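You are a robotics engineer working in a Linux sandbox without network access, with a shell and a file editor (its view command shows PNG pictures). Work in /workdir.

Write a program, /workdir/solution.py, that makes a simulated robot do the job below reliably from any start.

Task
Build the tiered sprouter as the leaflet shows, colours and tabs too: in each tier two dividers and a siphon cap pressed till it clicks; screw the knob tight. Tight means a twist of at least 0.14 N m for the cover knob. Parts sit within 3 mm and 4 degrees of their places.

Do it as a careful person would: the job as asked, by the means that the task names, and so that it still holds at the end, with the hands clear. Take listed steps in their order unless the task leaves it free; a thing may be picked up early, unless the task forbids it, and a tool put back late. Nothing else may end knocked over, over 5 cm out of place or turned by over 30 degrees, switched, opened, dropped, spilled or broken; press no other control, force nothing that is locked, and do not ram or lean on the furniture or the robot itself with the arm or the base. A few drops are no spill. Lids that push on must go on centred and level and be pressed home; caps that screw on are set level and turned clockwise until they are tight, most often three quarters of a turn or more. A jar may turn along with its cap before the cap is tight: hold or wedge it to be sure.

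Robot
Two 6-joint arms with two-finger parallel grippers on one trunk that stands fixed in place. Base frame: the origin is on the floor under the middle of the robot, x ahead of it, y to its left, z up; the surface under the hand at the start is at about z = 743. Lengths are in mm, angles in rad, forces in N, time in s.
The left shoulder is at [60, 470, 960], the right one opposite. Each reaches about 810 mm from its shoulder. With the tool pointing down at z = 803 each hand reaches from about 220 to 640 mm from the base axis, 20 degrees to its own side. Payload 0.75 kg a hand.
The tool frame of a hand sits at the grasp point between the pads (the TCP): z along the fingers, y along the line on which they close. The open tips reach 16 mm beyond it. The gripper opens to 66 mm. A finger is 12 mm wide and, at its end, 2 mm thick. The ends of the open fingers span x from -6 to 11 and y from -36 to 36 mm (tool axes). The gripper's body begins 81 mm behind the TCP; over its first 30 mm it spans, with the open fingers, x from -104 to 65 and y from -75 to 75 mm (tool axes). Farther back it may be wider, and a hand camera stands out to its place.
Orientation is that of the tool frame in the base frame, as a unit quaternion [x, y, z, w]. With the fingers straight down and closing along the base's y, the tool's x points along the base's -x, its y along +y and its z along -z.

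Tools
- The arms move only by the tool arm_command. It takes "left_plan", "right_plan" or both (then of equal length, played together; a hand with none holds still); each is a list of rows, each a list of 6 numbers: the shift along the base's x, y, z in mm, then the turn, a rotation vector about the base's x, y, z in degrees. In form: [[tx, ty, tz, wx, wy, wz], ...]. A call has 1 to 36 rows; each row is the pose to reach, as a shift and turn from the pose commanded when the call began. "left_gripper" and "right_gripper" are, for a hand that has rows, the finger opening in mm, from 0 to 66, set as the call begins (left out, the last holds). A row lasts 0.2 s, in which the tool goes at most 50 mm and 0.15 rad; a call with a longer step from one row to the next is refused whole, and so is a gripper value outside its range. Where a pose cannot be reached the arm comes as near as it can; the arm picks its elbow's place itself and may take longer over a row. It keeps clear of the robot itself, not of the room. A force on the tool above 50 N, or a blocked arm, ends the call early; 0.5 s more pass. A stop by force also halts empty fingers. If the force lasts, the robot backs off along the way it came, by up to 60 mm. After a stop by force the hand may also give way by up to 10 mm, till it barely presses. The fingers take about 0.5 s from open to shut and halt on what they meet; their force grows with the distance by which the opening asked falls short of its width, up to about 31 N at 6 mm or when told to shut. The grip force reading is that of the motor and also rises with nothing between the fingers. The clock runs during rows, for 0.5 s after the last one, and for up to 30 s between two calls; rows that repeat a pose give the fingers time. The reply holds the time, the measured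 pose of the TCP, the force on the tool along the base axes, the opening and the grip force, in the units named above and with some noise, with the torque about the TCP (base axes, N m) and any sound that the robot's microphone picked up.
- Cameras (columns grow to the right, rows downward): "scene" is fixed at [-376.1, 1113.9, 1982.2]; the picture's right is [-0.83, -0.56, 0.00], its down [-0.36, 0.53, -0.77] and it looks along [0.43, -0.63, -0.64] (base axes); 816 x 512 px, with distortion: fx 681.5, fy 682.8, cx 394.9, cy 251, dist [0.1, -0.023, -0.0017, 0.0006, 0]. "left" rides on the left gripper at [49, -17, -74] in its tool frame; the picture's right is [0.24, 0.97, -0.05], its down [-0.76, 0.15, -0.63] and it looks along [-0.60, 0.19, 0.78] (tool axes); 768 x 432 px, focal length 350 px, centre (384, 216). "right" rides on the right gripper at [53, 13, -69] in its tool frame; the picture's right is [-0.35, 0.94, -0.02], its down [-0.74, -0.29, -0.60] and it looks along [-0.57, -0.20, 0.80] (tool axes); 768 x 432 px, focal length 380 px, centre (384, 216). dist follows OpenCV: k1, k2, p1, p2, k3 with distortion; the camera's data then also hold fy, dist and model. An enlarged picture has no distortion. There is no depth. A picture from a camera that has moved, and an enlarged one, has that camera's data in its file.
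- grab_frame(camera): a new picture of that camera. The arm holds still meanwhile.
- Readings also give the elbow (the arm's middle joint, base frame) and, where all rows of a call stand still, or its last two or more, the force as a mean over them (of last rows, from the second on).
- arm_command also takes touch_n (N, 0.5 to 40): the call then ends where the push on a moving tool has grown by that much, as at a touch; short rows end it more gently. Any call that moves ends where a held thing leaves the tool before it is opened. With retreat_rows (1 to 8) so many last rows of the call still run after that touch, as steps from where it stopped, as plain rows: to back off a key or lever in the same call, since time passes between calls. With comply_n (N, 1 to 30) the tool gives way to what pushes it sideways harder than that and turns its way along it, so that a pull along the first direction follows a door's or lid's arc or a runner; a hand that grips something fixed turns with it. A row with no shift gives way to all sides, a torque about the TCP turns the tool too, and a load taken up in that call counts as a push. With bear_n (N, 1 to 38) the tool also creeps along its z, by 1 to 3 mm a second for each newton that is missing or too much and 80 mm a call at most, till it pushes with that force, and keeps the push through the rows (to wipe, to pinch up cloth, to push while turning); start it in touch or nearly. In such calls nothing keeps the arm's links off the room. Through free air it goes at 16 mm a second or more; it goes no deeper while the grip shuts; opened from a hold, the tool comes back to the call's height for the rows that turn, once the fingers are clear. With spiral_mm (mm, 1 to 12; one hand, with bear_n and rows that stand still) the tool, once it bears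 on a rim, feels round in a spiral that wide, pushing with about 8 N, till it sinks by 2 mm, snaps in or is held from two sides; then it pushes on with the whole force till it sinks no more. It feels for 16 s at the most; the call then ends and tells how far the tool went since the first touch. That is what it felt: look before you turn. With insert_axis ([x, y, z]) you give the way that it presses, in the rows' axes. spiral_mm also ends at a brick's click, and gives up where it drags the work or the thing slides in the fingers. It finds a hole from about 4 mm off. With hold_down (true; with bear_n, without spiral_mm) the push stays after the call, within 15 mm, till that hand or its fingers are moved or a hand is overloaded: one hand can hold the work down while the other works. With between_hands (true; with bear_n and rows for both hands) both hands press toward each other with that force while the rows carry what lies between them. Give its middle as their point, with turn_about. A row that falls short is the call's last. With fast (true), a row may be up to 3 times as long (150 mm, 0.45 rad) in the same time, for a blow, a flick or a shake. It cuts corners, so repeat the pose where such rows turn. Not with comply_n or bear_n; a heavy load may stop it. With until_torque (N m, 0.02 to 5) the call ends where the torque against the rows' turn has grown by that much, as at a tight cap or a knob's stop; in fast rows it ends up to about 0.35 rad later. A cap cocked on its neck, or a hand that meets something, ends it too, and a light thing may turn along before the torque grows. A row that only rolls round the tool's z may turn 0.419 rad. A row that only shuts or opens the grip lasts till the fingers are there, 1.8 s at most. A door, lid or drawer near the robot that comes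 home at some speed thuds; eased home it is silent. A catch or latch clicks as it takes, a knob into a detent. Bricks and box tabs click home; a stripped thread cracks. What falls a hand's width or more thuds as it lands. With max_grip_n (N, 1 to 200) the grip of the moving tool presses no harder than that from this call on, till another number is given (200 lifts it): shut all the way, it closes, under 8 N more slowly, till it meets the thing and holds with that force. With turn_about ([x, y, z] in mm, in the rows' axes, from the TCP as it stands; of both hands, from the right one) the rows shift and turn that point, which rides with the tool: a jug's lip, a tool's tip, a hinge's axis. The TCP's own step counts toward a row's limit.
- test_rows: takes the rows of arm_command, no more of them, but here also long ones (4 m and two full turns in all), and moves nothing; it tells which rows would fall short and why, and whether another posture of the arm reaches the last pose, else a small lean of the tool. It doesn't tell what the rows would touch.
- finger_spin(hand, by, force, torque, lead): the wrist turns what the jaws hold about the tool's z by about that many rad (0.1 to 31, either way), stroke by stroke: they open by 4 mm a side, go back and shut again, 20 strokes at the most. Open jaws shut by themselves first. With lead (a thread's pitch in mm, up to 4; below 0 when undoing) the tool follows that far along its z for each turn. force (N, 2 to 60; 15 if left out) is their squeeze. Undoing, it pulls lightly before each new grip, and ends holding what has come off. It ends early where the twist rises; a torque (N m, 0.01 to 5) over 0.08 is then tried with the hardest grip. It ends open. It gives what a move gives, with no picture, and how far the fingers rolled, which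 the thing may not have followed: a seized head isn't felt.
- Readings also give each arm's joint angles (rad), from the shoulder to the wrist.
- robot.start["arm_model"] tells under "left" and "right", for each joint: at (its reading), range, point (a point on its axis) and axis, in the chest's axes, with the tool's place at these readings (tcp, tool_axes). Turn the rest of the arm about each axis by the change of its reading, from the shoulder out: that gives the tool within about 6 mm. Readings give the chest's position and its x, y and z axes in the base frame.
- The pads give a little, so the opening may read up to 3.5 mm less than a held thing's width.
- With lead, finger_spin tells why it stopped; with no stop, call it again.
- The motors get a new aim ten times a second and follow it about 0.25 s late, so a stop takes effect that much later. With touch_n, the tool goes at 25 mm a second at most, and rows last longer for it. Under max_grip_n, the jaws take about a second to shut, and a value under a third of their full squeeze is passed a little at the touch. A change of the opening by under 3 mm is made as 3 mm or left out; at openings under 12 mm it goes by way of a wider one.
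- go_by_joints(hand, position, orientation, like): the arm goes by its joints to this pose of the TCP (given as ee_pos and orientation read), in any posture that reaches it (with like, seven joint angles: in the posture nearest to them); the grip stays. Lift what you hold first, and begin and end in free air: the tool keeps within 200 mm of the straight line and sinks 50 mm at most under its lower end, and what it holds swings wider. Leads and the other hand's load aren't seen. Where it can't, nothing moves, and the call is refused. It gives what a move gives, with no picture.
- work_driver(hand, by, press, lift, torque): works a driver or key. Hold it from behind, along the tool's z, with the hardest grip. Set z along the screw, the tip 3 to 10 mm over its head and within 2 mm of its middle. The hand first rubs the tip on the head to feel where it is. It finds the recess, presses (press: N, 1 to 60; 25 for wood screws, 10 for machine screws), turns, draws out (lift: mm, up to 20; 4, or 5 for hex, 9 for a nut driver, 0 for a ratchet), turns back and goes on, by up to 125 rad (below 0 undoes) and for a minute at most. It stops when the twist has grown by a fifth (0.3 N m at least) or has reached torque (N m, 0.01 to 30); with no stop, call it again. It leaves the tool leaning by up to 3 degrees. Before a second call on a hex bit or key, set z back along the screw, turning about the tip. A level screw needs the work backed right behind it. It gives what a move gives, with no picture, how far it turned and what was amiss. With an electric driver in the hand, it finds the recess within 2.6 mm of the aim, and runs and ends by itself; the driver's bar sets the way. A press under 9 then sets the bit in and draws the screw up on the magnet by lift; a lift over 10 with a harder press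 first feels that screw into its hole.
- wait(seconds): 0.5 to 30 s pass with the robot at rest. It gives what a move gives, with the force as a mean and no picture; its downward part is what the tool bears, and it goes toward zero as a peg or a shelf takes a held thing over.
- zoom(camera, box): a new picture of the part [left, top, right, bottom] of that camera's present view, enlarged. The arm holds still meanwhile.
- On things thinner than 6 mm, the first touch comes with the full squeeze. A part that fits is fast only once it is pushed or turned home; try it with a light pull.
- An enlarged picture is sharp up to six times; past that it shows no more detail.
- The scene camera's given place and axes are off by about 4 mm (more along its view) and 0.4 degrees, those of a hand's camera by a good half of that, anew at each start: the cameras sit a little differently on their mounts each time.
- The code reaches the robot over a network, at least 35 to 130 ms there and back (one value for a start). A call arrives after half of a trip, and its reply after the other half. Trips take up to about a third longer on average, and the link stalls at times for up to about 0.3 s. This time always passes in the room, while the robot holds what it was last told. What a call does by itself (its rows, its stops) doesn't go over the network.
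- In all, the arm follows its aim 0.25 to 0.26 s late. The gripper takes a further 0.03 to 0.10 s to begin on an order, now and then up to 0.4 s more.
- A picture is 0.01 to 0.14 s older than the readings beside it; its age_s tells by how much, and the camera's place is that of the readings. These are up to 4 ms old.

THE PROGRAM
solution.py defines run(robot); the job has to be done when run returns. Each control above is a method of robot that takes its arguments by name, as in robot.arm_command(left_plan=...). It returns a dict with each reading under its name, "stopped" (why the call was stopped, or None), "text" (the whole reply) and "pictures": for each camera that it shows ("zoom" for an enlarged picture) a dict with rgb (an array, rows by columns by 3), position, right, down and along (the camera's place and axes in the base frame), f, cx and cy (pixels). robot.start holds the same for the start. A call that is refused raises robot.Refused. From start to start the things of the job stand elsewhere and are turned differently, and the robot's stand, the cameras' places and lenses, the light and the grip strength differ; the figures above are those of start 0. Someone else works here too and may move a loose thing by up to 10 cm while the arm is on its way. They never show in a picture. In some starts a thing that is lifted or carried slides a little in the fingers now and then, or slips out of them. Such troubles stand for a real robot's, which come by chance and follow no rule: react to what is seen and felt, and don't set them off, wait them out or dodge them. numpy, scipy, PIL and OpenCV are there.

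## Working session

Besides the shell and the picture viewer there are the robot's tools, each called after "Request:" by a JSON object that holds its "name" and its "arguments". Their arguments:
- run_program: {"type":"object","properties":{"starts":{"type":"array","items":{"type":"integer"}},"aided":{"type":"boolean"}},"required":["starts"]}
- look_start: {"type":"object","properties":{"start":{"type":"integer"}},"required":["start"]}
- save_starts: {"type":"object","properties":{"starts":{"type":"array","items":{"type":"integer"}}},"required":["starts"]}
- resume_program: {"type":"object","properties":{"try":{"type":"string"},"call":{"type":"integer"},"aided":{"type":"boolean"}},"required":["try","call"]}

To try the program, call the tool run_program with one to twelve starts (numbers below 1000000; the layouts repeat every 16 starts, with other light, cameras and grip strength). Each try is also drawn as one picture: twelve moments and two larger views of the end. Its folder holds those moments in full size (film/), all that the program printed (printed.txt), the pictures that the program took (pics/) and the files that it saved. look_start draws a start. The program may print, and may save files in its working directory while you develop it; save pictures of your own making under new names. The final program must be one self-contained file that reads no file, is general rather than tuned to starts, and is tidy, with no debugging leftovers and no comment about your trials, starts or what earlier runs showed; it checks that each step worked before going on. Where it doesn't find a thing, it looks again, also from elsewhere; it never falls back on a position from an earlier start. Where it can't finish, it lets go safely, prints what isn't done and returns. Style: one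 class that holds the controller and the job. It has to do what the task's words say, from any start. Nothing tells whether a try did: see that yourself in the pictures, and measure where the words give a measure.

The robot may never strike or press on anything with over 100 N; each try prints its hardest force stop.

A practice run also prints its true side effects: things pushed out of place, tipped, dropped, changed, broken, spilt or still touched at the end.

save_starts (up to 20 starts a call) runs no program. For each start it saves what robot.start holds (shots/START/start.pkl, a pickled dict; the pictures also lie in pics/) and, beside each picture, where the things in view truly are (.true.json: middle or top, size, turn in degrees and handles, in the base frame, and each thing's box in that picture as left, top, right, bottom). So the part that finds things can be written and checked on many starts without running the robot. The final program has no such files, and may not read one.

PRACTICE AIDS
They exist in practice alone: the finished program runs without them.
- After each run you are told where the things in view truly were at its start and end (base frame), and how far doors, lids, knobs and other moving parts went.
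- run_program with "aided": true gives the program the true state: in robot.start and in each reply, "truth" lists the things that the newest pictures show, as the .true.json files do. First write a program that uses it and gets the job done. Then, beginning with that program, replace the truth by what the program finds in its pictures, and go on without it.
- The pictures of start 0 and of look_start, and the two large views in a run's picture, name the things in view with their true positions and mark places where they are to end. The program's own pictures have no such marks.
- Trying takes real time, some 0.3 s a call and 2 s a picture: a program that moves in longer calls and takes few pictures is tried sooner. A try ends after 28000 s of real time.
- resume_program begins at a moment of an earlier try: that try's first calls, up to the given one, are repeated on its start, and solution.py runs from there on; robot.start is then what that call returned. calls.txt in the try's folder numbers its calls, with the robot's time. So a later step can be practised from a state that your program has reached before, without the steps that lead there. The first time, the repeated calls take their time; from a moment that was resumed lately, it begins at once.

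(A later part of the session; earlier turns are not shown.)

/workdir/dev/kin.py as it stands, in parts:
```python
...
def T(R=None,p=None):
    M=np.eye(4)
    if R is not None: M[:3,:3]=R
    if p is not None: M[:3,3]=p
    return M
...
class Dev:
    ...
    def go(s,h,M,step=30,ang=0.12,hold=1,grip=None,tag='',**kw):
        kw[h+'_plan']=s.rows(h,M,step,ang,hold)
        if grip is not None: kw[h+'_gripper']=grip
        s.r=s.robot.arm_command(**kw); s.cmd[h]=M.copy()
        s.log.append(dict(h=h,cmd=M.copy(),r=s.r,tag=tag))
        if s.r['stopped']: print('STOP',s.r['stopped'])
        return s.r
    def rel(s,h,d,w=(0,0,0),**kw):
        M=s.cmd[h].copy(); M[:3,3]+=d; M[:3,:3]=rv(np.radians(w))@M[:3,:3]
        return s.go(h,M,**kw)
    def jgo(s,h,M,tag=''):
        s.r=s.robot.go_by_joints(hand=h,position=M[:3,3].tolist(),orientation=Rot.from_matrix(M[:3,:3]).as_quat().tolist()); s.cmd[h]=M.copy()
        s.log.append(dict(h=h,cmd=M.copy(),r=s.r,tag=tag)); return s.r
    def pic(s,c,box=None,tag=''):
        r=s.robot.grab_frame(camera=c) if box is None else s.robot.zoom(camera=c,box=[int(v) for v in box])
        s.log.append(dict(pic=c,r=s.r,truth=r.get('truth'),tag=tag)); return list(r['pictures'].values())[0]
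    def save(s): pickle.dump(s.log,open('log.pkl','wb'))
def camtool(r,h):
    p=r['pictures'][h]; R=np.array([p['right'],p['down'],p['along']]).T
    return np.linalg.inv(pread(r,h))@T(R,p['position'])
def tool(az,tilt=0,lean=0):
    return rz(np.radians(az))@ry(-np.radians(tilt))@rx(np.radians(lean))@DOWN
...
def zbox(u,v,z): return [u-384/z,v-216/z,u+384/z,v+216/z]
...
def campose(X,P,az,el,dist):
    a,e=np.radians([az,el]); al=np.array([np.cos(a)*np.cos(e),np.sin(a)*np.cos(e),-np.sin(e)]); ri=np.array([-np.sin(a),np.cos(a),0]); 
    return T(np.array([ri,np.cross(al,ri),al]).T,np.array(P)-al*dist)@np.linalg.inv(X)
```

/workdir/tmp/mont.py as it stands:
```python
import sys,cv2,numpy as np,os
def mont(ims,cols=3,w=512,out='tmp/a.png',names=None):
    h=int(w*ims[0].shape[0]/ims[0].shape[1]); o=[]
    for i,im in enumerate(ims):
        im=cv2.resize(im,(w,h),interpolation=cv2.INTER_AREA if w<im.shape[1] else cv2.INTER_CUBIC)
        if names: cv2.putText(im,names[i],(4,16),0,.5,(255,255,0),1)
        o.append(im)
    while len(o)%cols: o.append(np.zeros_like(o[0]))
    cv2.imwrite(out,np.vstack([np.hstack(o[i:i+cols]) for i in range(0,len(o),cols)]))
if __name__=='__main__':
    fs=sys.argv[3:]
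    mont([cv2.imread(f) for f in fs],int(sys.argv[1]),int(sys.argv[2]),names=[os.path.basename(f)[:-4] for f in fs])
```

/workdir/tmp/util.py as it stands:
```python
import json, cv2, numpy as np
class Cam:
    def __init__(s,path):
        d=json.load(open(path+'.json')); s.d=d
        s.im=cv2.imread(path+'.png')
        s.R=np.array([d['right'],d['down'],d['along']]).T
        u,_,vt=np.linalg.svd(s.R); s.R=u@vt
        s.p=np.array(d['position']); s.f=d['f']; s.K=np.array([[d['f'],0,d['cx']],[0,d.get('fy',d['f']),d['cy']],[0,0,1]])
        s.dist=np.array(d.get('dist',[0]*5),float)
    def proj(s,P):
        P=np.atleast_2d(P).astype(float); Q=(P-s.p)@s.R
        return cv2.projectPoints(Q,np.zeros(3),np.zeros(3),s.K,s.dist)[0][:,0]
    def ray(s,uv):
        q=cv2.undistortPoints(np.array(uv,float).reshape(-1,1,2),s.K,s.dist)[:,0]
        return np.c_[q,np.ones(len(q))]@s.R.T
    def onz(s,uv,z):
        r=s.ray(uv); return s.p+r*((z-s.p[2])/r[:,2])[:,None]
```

View /workdir/tmp/b.png

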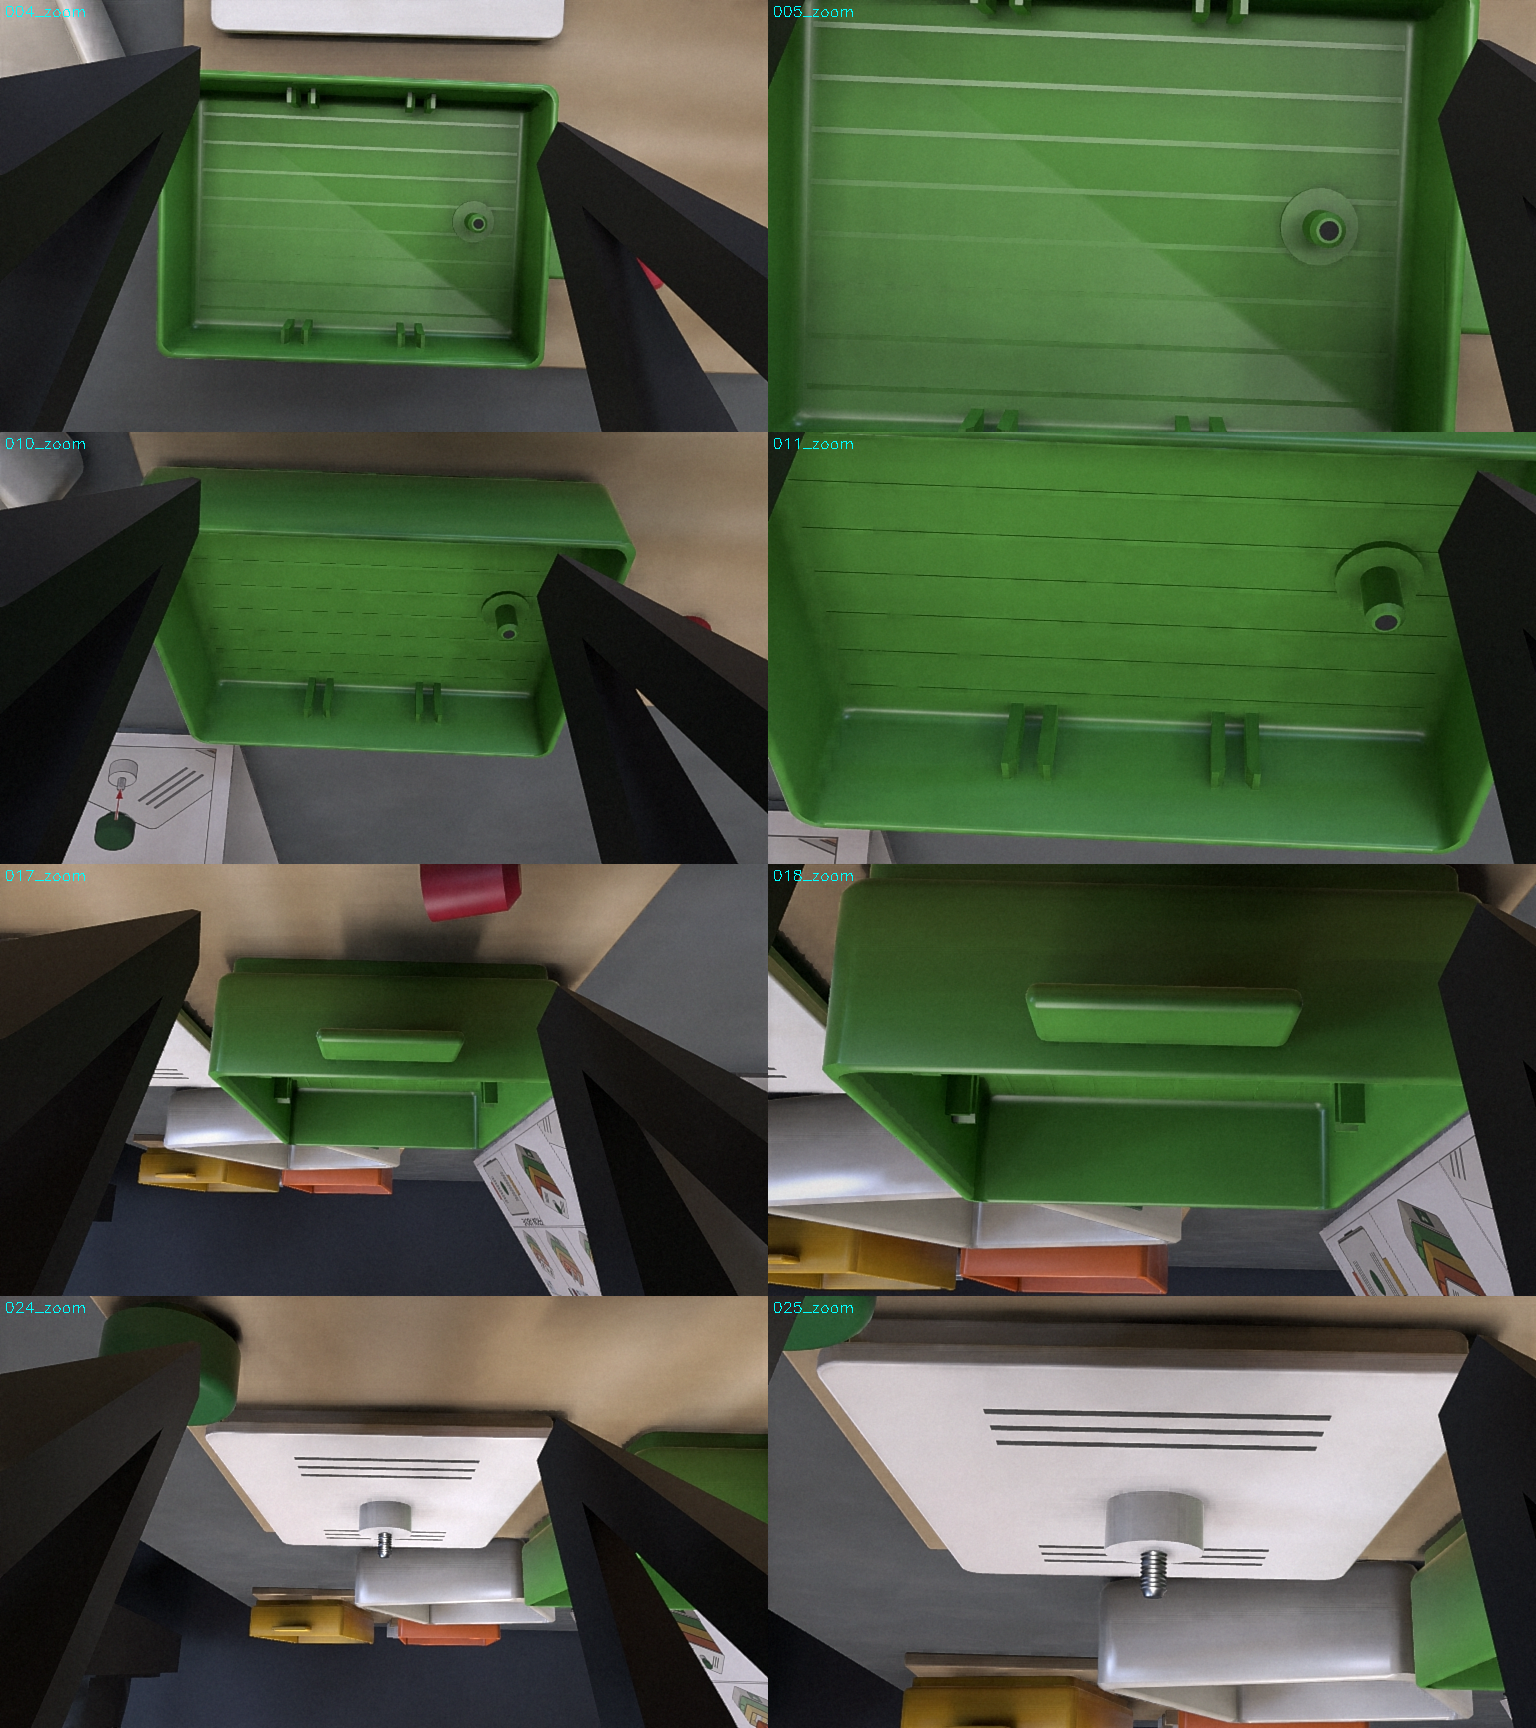

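View /workdir/tmp/a.png

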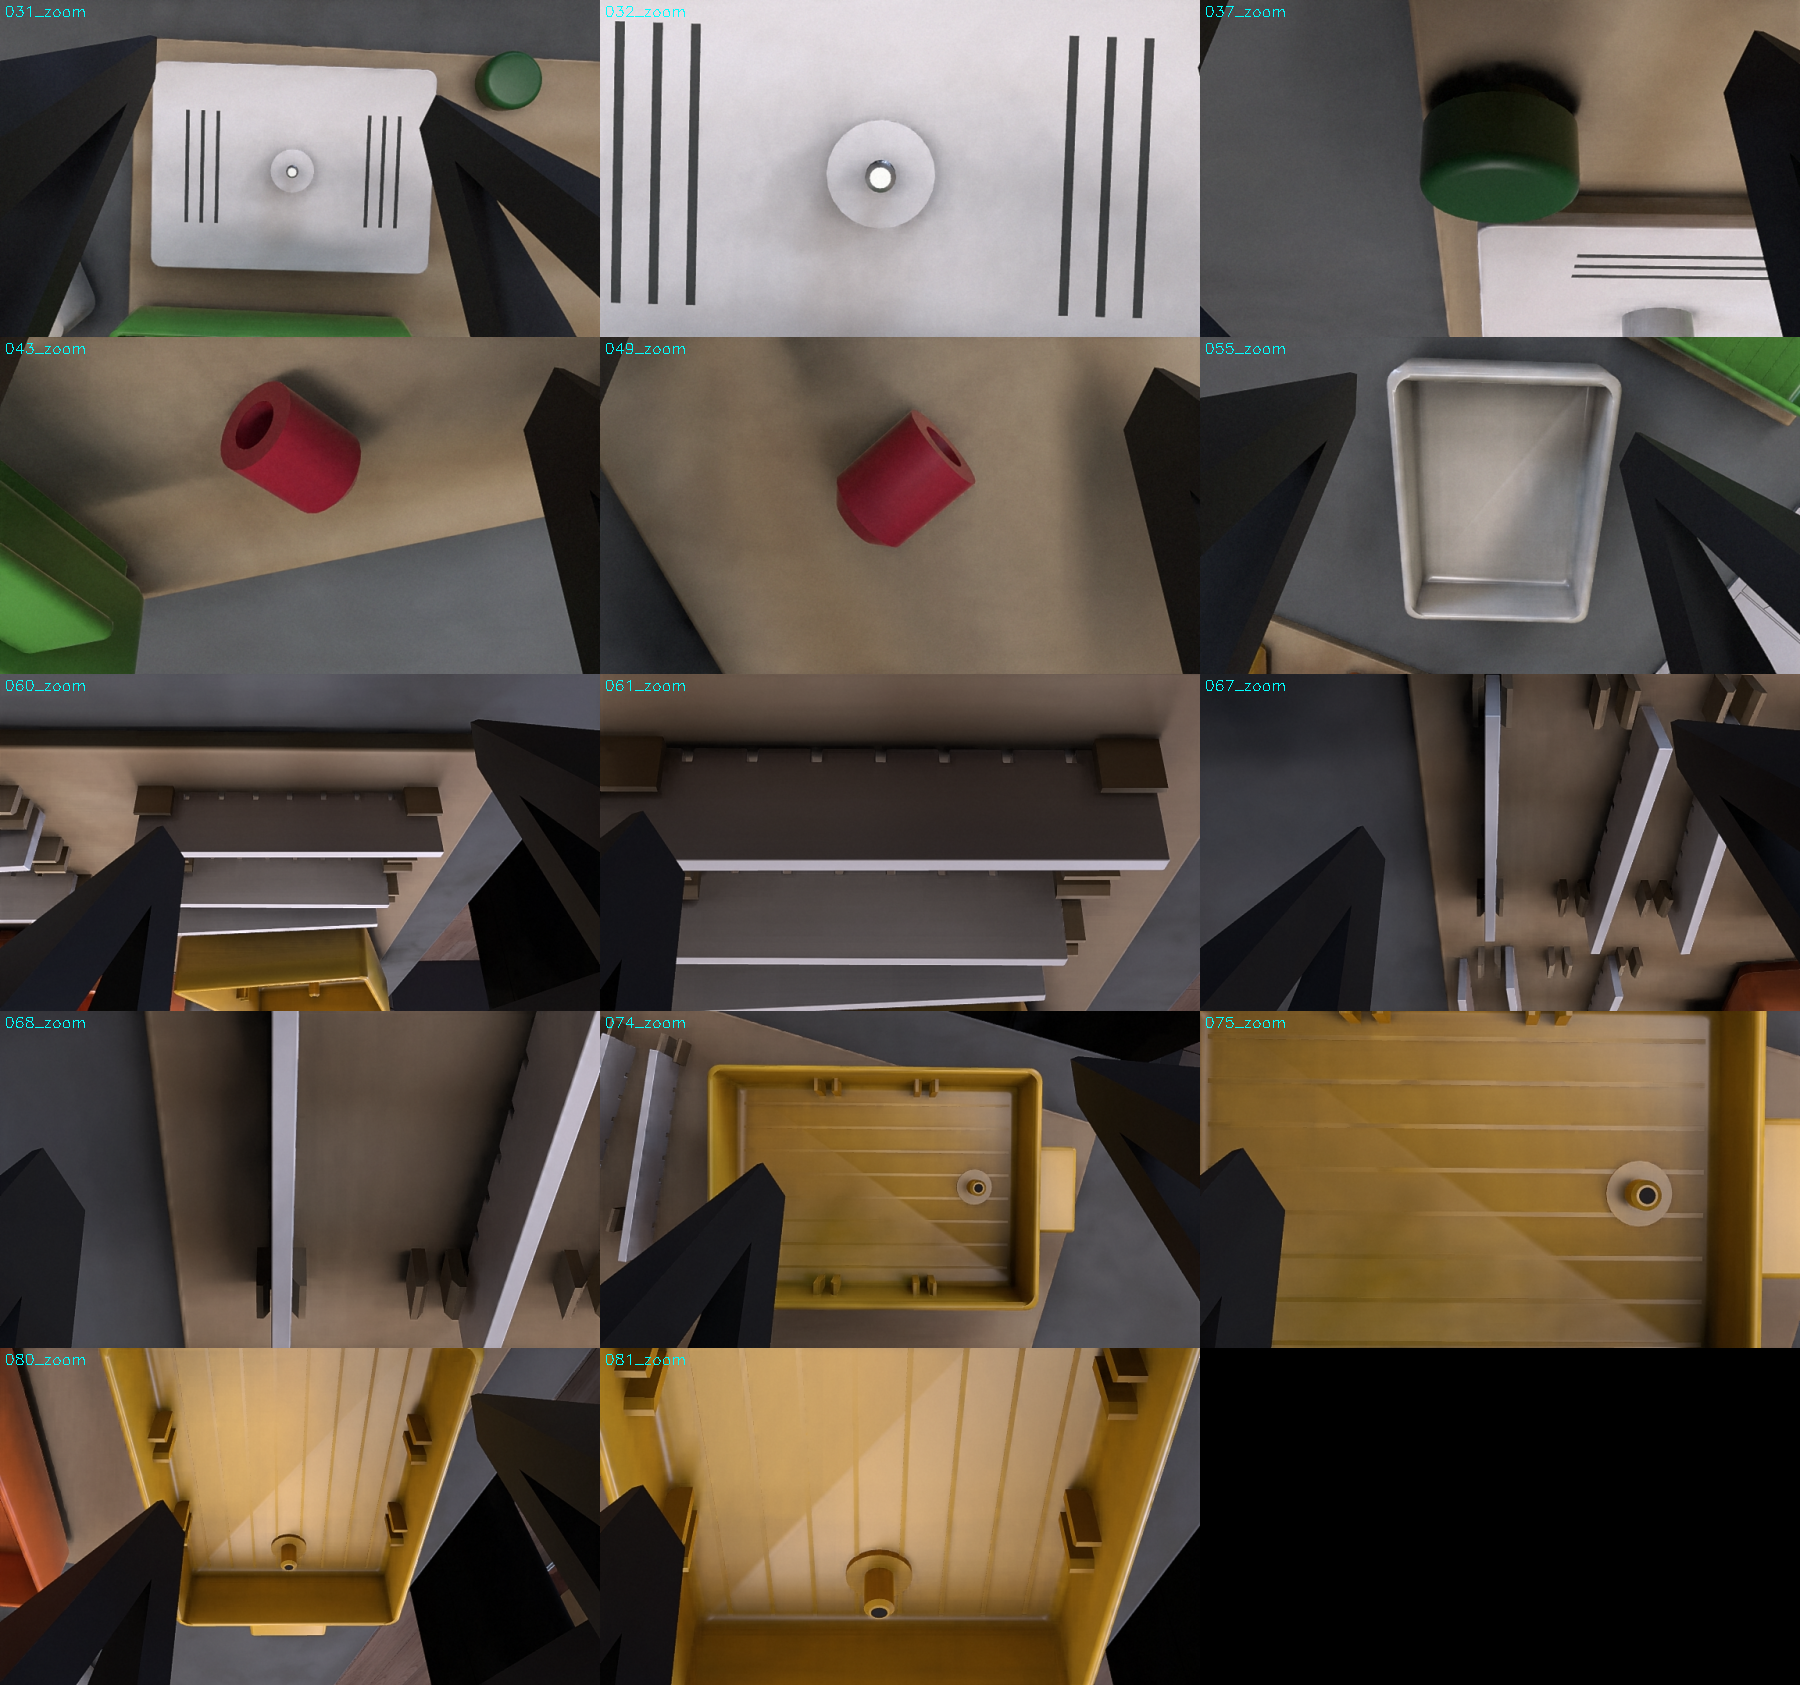

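```bash
cd /workdir && cat > tmp/hs.py <<'E'
import cv2,glob,numpy as np
out=[]
for fs in (glob.glob('shots/*/pics/*scene.png'),glob.glob('shots/*/pics/*t.png'),glob.glob('runs/007*/pics/*zoom.png')+glob.glob('runs/006*/pics/*t.png')):
    H=np.zeros((64,360))
    for f in fs:
        im=cv2.GaussianBlur(cv2.imread(f),(0,0),1).astype('f4')/255
        h=cv2.cvtColor(im,cv2.COLOR_BGR2HSV); m=h[...,2]>0.15
        H+=np.histogram2d(h[...,1][m],(h[...,0][m]+40)%360,bins=[64,360],range=[[0,1],[0,360]])[0]
    v=np.log1p(H/20)[::-1,:240]; v=cv2.applyColorMap((v/v.max()*255).astype('u1'),cv2.COLORMAP_TURBO)
    v=cv2.resize(v,(1200,256),interpolation=cv2.INTER_NEAREST)
    for hh in range(-40,200,20): cv2.putText(v,str(hh),((hh+40)*5,250),0,.4,(255,255,255),1); cv2.line(v,((hh+40)*5,0),((hh+40)*5,255),(90,90,90),1)
    for s in range(1,5): cv2.line(v,(0,int(256*s/5)),(1200,int(256*s/5)),(90,90,90),1)
    out.append(v)
cv2.imwrite('tmp/a.png',np.vstack(out))
E
python3 tmp/hs.py
cat dev/kin.py > solution.py; cat >> solution.py <<'E'
def run(robot):
    D=Dev(robot); h='left'
    c=np.array([462,69,786.]); a=np.radians(125); ex=np.array([np.cos(a),np.sin(a),0]); ey=np.array([-ex[1],ex[0],0])
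    G=c+ey*56
    R=tool(-55)
    def sh(t): r=D.r; print(t,r['clock'],r[h+'_ee_pos'],r[h+'_force'],r[h+'_torque'],r[h+'_width'],r[h+'_grasp_force'],r['stopped'],[l for l in r['text'].split('\n') if not l.startswith(('left_','right_','chest','clock'))])
    D.go(h,T(R,G+[0,0,70]),grip=40); sh('above'); D.pic(h)
    D.go(h,T(R,G+[0,0,3]),step=15); sh('down'); D.pic(h)
    D.rel(h,[0,0,0],grip=0); sh('shut'); D.pic(h)
    D.rel(h,[0,0,50],step=15); sh('up'); D.pic(h)
    D.rel(h,[-70,-20,0],[0,0,35],step=15); sh('over'); D.pic(h); D.pic('scene',[300,220,440,330])
    D.rel(h,[0,0,-60],step=5,touch_n=6); sh('touch'); D.pic(h)
    D.rel(h,[0,0,0],grip=30); sh('open')
    D.rel(h,[0,0,100]); sh('up')
    D.save()
E
```

```text
(no output)
```

Request:
{"name": "run_program", "arguments": {"starts": [0], "aided": true}}

```text
start 0: the program ran to its end; ended at 16 s after 15 calls; force stops 0; side effects: none; picture: runs/008_start0/film.png
truly, at the start (base frame, mm): sprouter base middle [462.0, 69.0, 765.0], turned 125.0 degrees; green tier middle [489.0, 279.0, 772.0], turned 101.0 degrees; bed divider middle [414.0, -337.0, 764.0], turned 106.0 degrees; bed divider middle [419.0, -367.0, 764.0], turned 97.0 degrees; yellow tier middle [376.0, -219.0, 772.0], turned 115.0 degrees; bed divider middle [417.0, -414.0, 764.0], turned 99.0 degrees; bed divider middle [555.0, -330.0, 764.0], turned 99.0 degrees; orange tier middle [534.0, -190.0, 772.0], turned -73.0 degrees; bed divider middle [554.0, -377.0, 764.0], turned 105.0 degrees; bed divider middle [570.0, -402.0, 764.0], turned 101.0 degrees; sprouter cover middle [358.0, 253.0, 767.0], turned -78.0 degrees; siphon cap middle [483.0, 399.0, 760.0], turned -14.0 degrees; siphon cap middle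 [481.0, 463.0, 760.0], turned 129.0 degrees; siphon cap middle [340.0, 431.0, 760.0], turned -74.0 degrees; cover knob middle [285.0, 352.0, 761.0], turned -162.0 degrees; divider board middle [467.0, -269.0, 753.0], turned -81.0 degrees
truly, at the end (base frame, mm): sprouter base middle [449.0, 74.0, 765.0], turned 126.0 degrees; green tier middle [489.0, 279.0, 772.0], turned 101.0 degrees; bed divider middle [414.0, -337.0, 764.0], turned 106.0 degrees; bed divider middle [419.0, -367.0, 764.0], turned 97.0 degrees; yellow tier middle [376.0, -219.0, 772.0], turned 115.0 degrees; bed divider middle [417.0, -414.0, 764.0], turned 99.0 degrees; bed divider middle [555.0, -330.0, 764.0], turned 99.0 degrees; orange tier middle [534.0, -190.0, 772.0], turned -73.0 degrees; bed divider middle [554.0, -377.0, 764.0], turned 105.0 degrees; bed divider middle [570.0, -402.0, 764.0], turned 101.0 degrees; sprouter cover middle [358.0, 253.0, 767.0], turned -78.0 degrees; siphon cap middle [483.0, 399.0, 760.0], turned -14.0 degrees; siphon cap middle [481.0, 463.0, 760.0], turned 129.0 degrees; siphon cap middle [340.0, 431.0, 760.0], turned -74.0 degrees; cover knob middle [285.0, 352.0, 761.0], turned -162.0 degrees; divider board middle [467.0, -269.0, 753.0], turned -81.0 degrees
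above 2.4 [411.7, 39.9, 859.0] [-7.4, 8.7, 0.0] [0.14, 0.1, 0.0] 39.9 0.1 None ["left joints allow a turn about the tool's z of: [2.967, -3.142]"]
down 4.3 [414.9, 37.1, 796.2] [2.1, -2.6, 2.3] [0.18, 0.05, 0.0] 39.9 0.1 None ["left joints allow a turn about the tool's z of: [2.967, -3.142]"]
shut 5.5 [417.5, 39.8, 795.3] [2.5, -2.4, 3.7] [0.22, 0.09, -0.15] 5.9 31.0 None ["left joints allow a turn about the tool's z of: [2.967, -3.142]"]
STOP stopped in row 5 (left hand): the held thing left the tool; the commanded pose is now the measured one
up 7.8 [409.5, 44.4, 817.0] [-2.4, 4.2, -0.5] [-0.11, -0.14, -0.04] 0.0 23.5 stopped in row 5 (left hand): the held thing left the tool; the commanded pose is now the measured one ["left joints allow a turn about the tool's z of: [2.967, -3.142]", 'stopped in row 5 (left hand): the held thing left the tool; the commanded pose is now the measured one']
over 9.9 [340.5, 27.1, 805.2] [6.7, -9.6, -2.3] [0.16, 0.07, -0.05] 0.0 23.8 None ["left joints allow a turn about the tool's z of: [3.665, -2.269]"]
touch 13.2 [343.2, 22.1, 768.3] [1.0, -2.3, 1.8] [0.13, 0.05, 0.01] 0.0 24.6 None ["left joints allow a turn about the tool's z of: [3.665, -2.443]"]
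open 14.5 [343.1, 22.4, 767.6] [1.3, -2.2, 3.3] [0.14, 0.05, 0.01] 30.0 0.0 None ["left joints allow a turn about the tool's z of: [3.665, -2.443]"]
up 16.1 [337.1, 28.8, 840.3] [-1.2, 1.5, -3.6] [-0.2, -0.11, -0.01] 30.0 0.0 None ["left joints allow a turn about the tool's z of: [3.665, -2.269]"]
```

View /workdir/tmp/a.png

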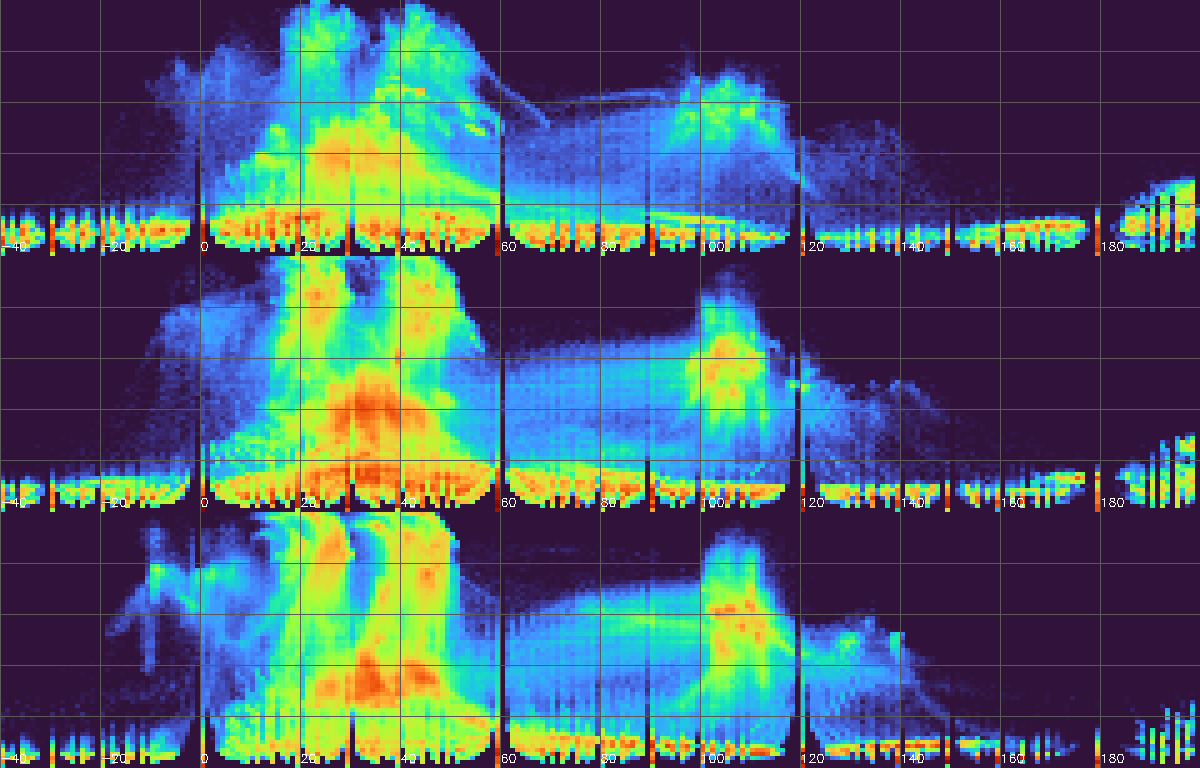

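```bash
cd /workdir && cat dev/kin.py > solution.py; cat >> solution.py <<'E'
def run(robot):
    D=Dev(robot); h='left'
    c=np.array([462,69,786.]); a=np.radians(125); ex=np.array([np.cos(a),np.sin(a),0]); ey=np.array([-ex[1],ex[0],0])
    G=c+ey*56+[8,-3,0]
    R=tool(-55)
    def sh(t): r=D.r; print(t,r['clock'],r[h+'_ee_pos'],r[h+'_force'],r[h+'_torque'],r[h+'_width'],r[h+'_grasp_force'],[l for l in r['text'].split('\n') if not l.startswith(('left','right','chest','clock'))])
    D.jgo(h,T(R,G+[0,0,80])); sh('above'); D.pic(h)
    D.go(h,T(R,G+[0,0,-4]),step=15,grip=40); sh('down'); D.pic(h)
    D.rel(h,[0,0,0],grip=0); sh('shut'); D.pic(h)
    D.rel(h,[0,0,50],step=15); sh('up'); D.pic(h)
    D.rel(h,[-70,-20,0],[0,0,40],step=15); sh('over'); D.pic(h); D.pic('scene',[300,220,440,330])
    D.rel(h,[0,0,-70],step=5,touch_n=6); sh('touch'); D.pic(h)
    D.rel(h,[0,0,0],grip=30); sh('open')
    D.rel(h,[0,0,100]); sh('up')
    c=np.array([489,279,792.]); a=np.radians(101); ex=np.array([np.cos(a),np.sin(a),0]); ey=np.array([-ex[1],ex[0],0])
    G=c-9*ex+ey*54+[8,-3,0]; R=tool(-79)
    D.jgo(h,T(R,G+[0,0,80])); sh('above'); D.pic(h)
    D.go(h,T(R,G+[0,0,-4]),step=15,grip=30); sh('down'); D.pic(h)
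    D.rel(h,[0,0,0],grip=0); sh('shut'); D.pic(h)
    D.rel(h,[0,0,100],step=15); sh('up'); D.pic(h)
    D.go(h,T(tool(-20),[360,0,870]),step=15); sh('over'); D.pic(h)
    X=camtool(robot.start,'right')
    D.go('right',campose(X,[380,50,830],70,15,280),hold=2); D.pic('right'); D.pic('right',zbox(384,216,2))
    D.go(h,T(R,G+[0,0,100]),step=15)
    D.rel(h,[0,0,-120],step=5,touch_n=6); sh('touch')
    D.rel(h,[0,0,0],grip=30); sh('open')
    D.rel(h,[0,0,100]); sh('up')
    D.save()
E
```

```text
(no output)
```

Request:
{"name": "run_program", "arguments": {"starts": [0], "aided": true}}

```text
start 0: the program ran to its end; ended at 44 s after 32 calls; force stops 0; side effects: none; picture: runs/009_start0/film.png
truly, at the start (base frame, mm): sprouter base middle [462.0, 69.0, 765.0], turned 125.0 degrees; green tier middle [489.0, 279.0, 772.0], turned 101.0 degrees; bed divider middle [414.0, -337.0, 764.0], turned 106.0 degrees; bed divider middle [419.0, -367.0, 764.0], turned 97.0 degrees; yellow tier middle [376.0, -219.0, 772.0], turned 115.0 degrees; bed divider middle [417.0, -414.0, 764.0], turned 99.0 degrees; bed divider middle [555.0, -330.0, 764.0], turned 99.0 degrees; orange tier middle [534.0, -190.0, 772.0], turned -73.0 degrees; bed divider middle [554.0, -377.0, 764.0], turned 105.0 degrees; bed divider middle [570.0, -402.0, 764.0], turned 101.0 degrees; sprouter cover middle [358.0, 253.0, 767.0], turned -78.0 degrees; siphon cap middle [483.0, 399.0, 760.0], turned -14.0 degrees; siphon cap middle [481.0, 463.0, 760.0], turned 129.0 degrees; siphon cap middle [340.0, 431.0, 760.0], turned -74.0 degrees; cover knob middle [285.0, 352.0, 761.0], turned -162.0 degrees; divider board middle [467.0, -269.0, 753.0], turned -81.0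 degrees
truly, at the end (base frame, mm): sprouter base middle [393.0, 11.0, 765.0], turned 123.0 degrees; green tier middle [493.0, 281.0, 772.0], turned 103.0 degrees; bed divider middle [414.0, -337.0, 764.0], turned 106.0 degrees; bed divider middle [419.0, -367.0, 764.0], turned 97.0 degrees; yellow tier middle [376.0, -219.0, 772.0], turned 115.0 degrees; bed divider middle [417.0, -414.0, 764.0], turned 99.0 degrees; bed divider middle [555.0, -330.0, 764.0], turned 99.0 degrees; orange tier middle [534.0, -190.0, 772.0], turned -73.0 degrees; bed divider middle [554.0, -377.0, 764.0], turned 105.0 degrees; bed divider middle [570.0, -402.0, 764.0], turned 101.0 degrees; sprouter cover middle [358.0, 253.0, 767.0], turned -78.0 degrees; siphon cap middle [484.0, 395.0, 759.0], turned -63.0 degrees; siphon cap middle [477.0, 461.0, 759.0], turned -152.0 degrees; siphon cap middle [338.0, 428.0, 759.0], turned -129.0 degrees; cover knob middle [285.0, 352.0, 761.0], turned -162.0 degrees; siphon board middle [413.0, 315.0, 748.0], turned -79.0 degrees
above 1.5 [420.1, 36.4, 858.1] [-8.1, 9.6, -0.4] [0.03, 0.07, 0.01] 66.0 0.1 []
down 3.6 [421.0, 30.9, 785.2] [-1.2, -2.6, 9.2] [0.21, -0.11, 0.01] 39.6 0.1 []
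shut 4.9 [420.9, 34.7, 777.4] [-0.7, -0.2, 1.5] [0.06, 0.1, 0.01] 0.0 24.2 []
up 6.5 [416.1, 40.6, 799.2] [2.0, -1.5, -3.3] [-0.1, -0.02, -0.01] 0.0 23.5 []
over 8.6 [352.0, 21.0, 805.2] [7.1, -10.2, -2.2] [0.15, 0.08, -0.03] 0.0 23.8 []
STOP stopped in row 11 (left hand): the force on the tool changed by as much as was asked; the commanded pose now lies on the row's line, as far along as the tool got
touch 11.6 [357.4, 15.9, 784.7] [2.3, -2.9, -1.2] [-0.19, -0.08, 0.02] 0.0 24.6 ["stopped in row 11 (left hand): the force on the tool changed by as much as was asked; the commanded pose now lies on the row's line, as far along as the tool got"]
open 13.3 [362.4, 19.7, 785.1] [0.6, 2.8, 3.6] [-0.05, -0.05, -0.03] 29.7 0.0 []
up 14.9 [356.1, 17.1, 870.4] [-1.9, 0.2, -4.1] [-0.13, -0.13, -0.01] 30.0 0.0 []
above 16.8 [441.6, 257.7, 853.9] [7.9, -4.4, -0.9] [0.08, 0.19, 0.03] 30.0 0.1 []
down 18.9 [444.8, 257.1, 786.9] [1.9, -1.1, 2.9] [0.09, 0.17, 0.01] 30.0 0.0 []
shut 20.2 [444.8, 257.1, 786.5] [2.9, -1.8, 5.4] [0.33, 0.23, 0.0] 2.3 30.8 []
up 22.4 [438.2, 260.2, 864.1] [-0.8, 0.0, -6.1] [-0.16, -0.1, 0.02] 2.3 30.7 []
over 27.1 [358.9, 4.4, 860.5] [-5.9, 11.5, -1.9] [-0.17, -0.1, -0.04] 2.3 31.3 []
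STOP stopped in row 23 (left hand): the force on the tool changed by as much as was asked; the commanded pose now lies on the row's line, as far along as the tool got
touch 40.9 [445.5, 256.8, 786.4] [0.6, -0.8, 3.8] [-0.29, -0.28, 0.0] 2.3 30.8 ["stopped in row 23 (left hand): the force on the tool changed by as much as was asked; the commanded pose now lies on the row's line, as far along as the tool got"]
open 42.5 [445.5, 256.8, 786.4] [0.1, -0.8, -0.8] [-0.1, -0.13, 0.0] 30.4 0.1 []
up 44.1 [442.4, 257.8, 873.3] [-0.7, 1.6, -4.5] [-0.13, -0.13, 0.01] 30.4 0.0 []
```

```bash
cd /workdir && python3 tmp/mont.py 4 420 $(ls runs/009_start0/pics/*.png | tail -n +4)
```

```text
(no output)
```

View /workdir/tmp/a.png

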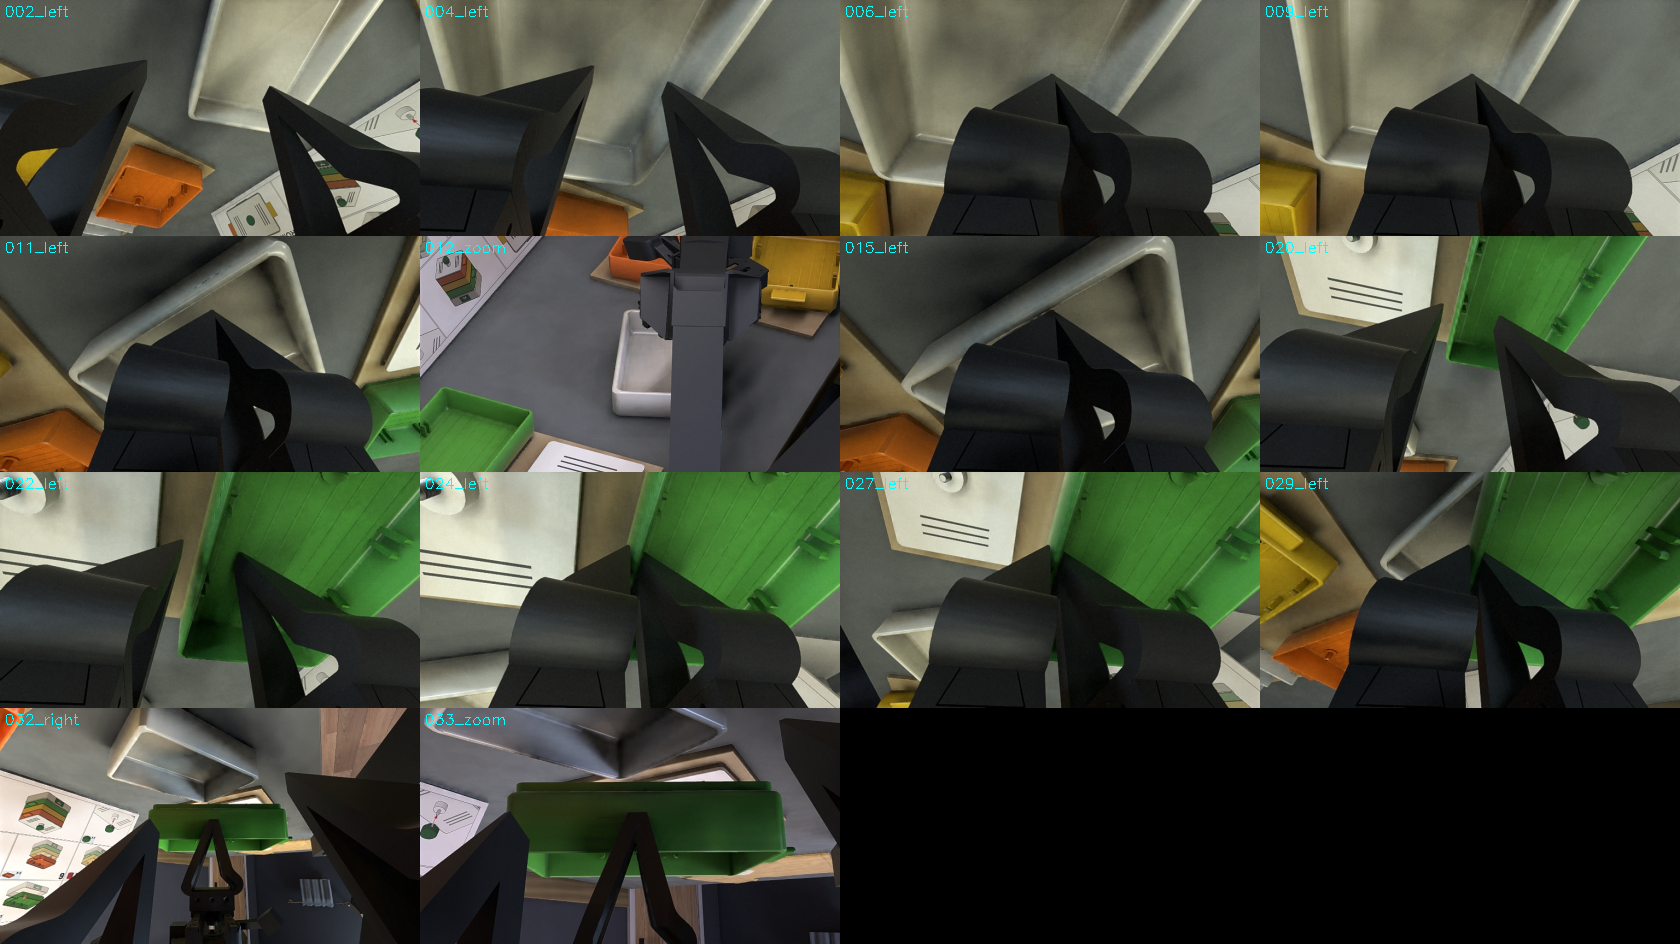

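```bash
cd /workdir && cat > tmp/meas.py <<'E'
import sys; sys.path.insert(0,'tmp'); sys.path.insert(0,'dev')
from util import *
from kin import *
from scipy.optimize import least_squares
from scipy.ndimage import map_coordinates
P='runs/007_start0/pics/%03d_zoom'
def crop(n,box,k,out):
    im=cv2.imread((P%n if isinstance(n,int) else n)+'.png'); x0,y0,x1,y1=box
    c=cv2.resize(im[y0:y1,x0:x1],None,fx=k,fy=k,interpolation=cv2.INTER_CUBIC).astype('f4')
    lo,hi=np.percentile(c,[0.2,99.8]); c=(np.clip((c-lo)/(hi-lo),0,1)**.8*255).astype('u1')
    st=10 if k>=4 else 20
    for x in range((x0//st+1)*st,x1,st):
        X=int((x-x0+.5)*k); cv2.line(c,(X,0),(X,8),(255,0,255),1); cv2.putText(c,str(x),(X-12,20),0,.35,(255,0,255),1)
        for y in range((y0//st+1)*st,y1,st): c[int((y-y0+.5)*k)-1:int((y-y0+.5)*k)+1,X-1:X+1]=(255,0,255)
    for y in range((y0//st+1)*st,y1,st):
        Y=int((y-y0+.5)*k); cv2.putText(c,str(y),(0,Y+4),0,.35,(255,0,255),1)
    out.append(c)
if __name__=='__main__':
    o=[]
    crop(11,(400,260,530,370),5,o); crop(11,(550,100,680,210),5,o); crop(18,(40,0,170,110),5,o); crop(68,(290,280,420,390),5,o)
    cv2.imwrite('tmp/a.png',np.vstack([np.hstack(o[:2]),np.hstack(o[2:])]))
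E
python3 tmp/meas.py; python3 tmp/mont.py 2 768 runs/009_start0/pics/033_zoom.png runs/007_start0/pics/067_zoom.png; cp tmp/a.png tmp/b.png; python3 tmp/meas.py
```

```text
(no output)
```

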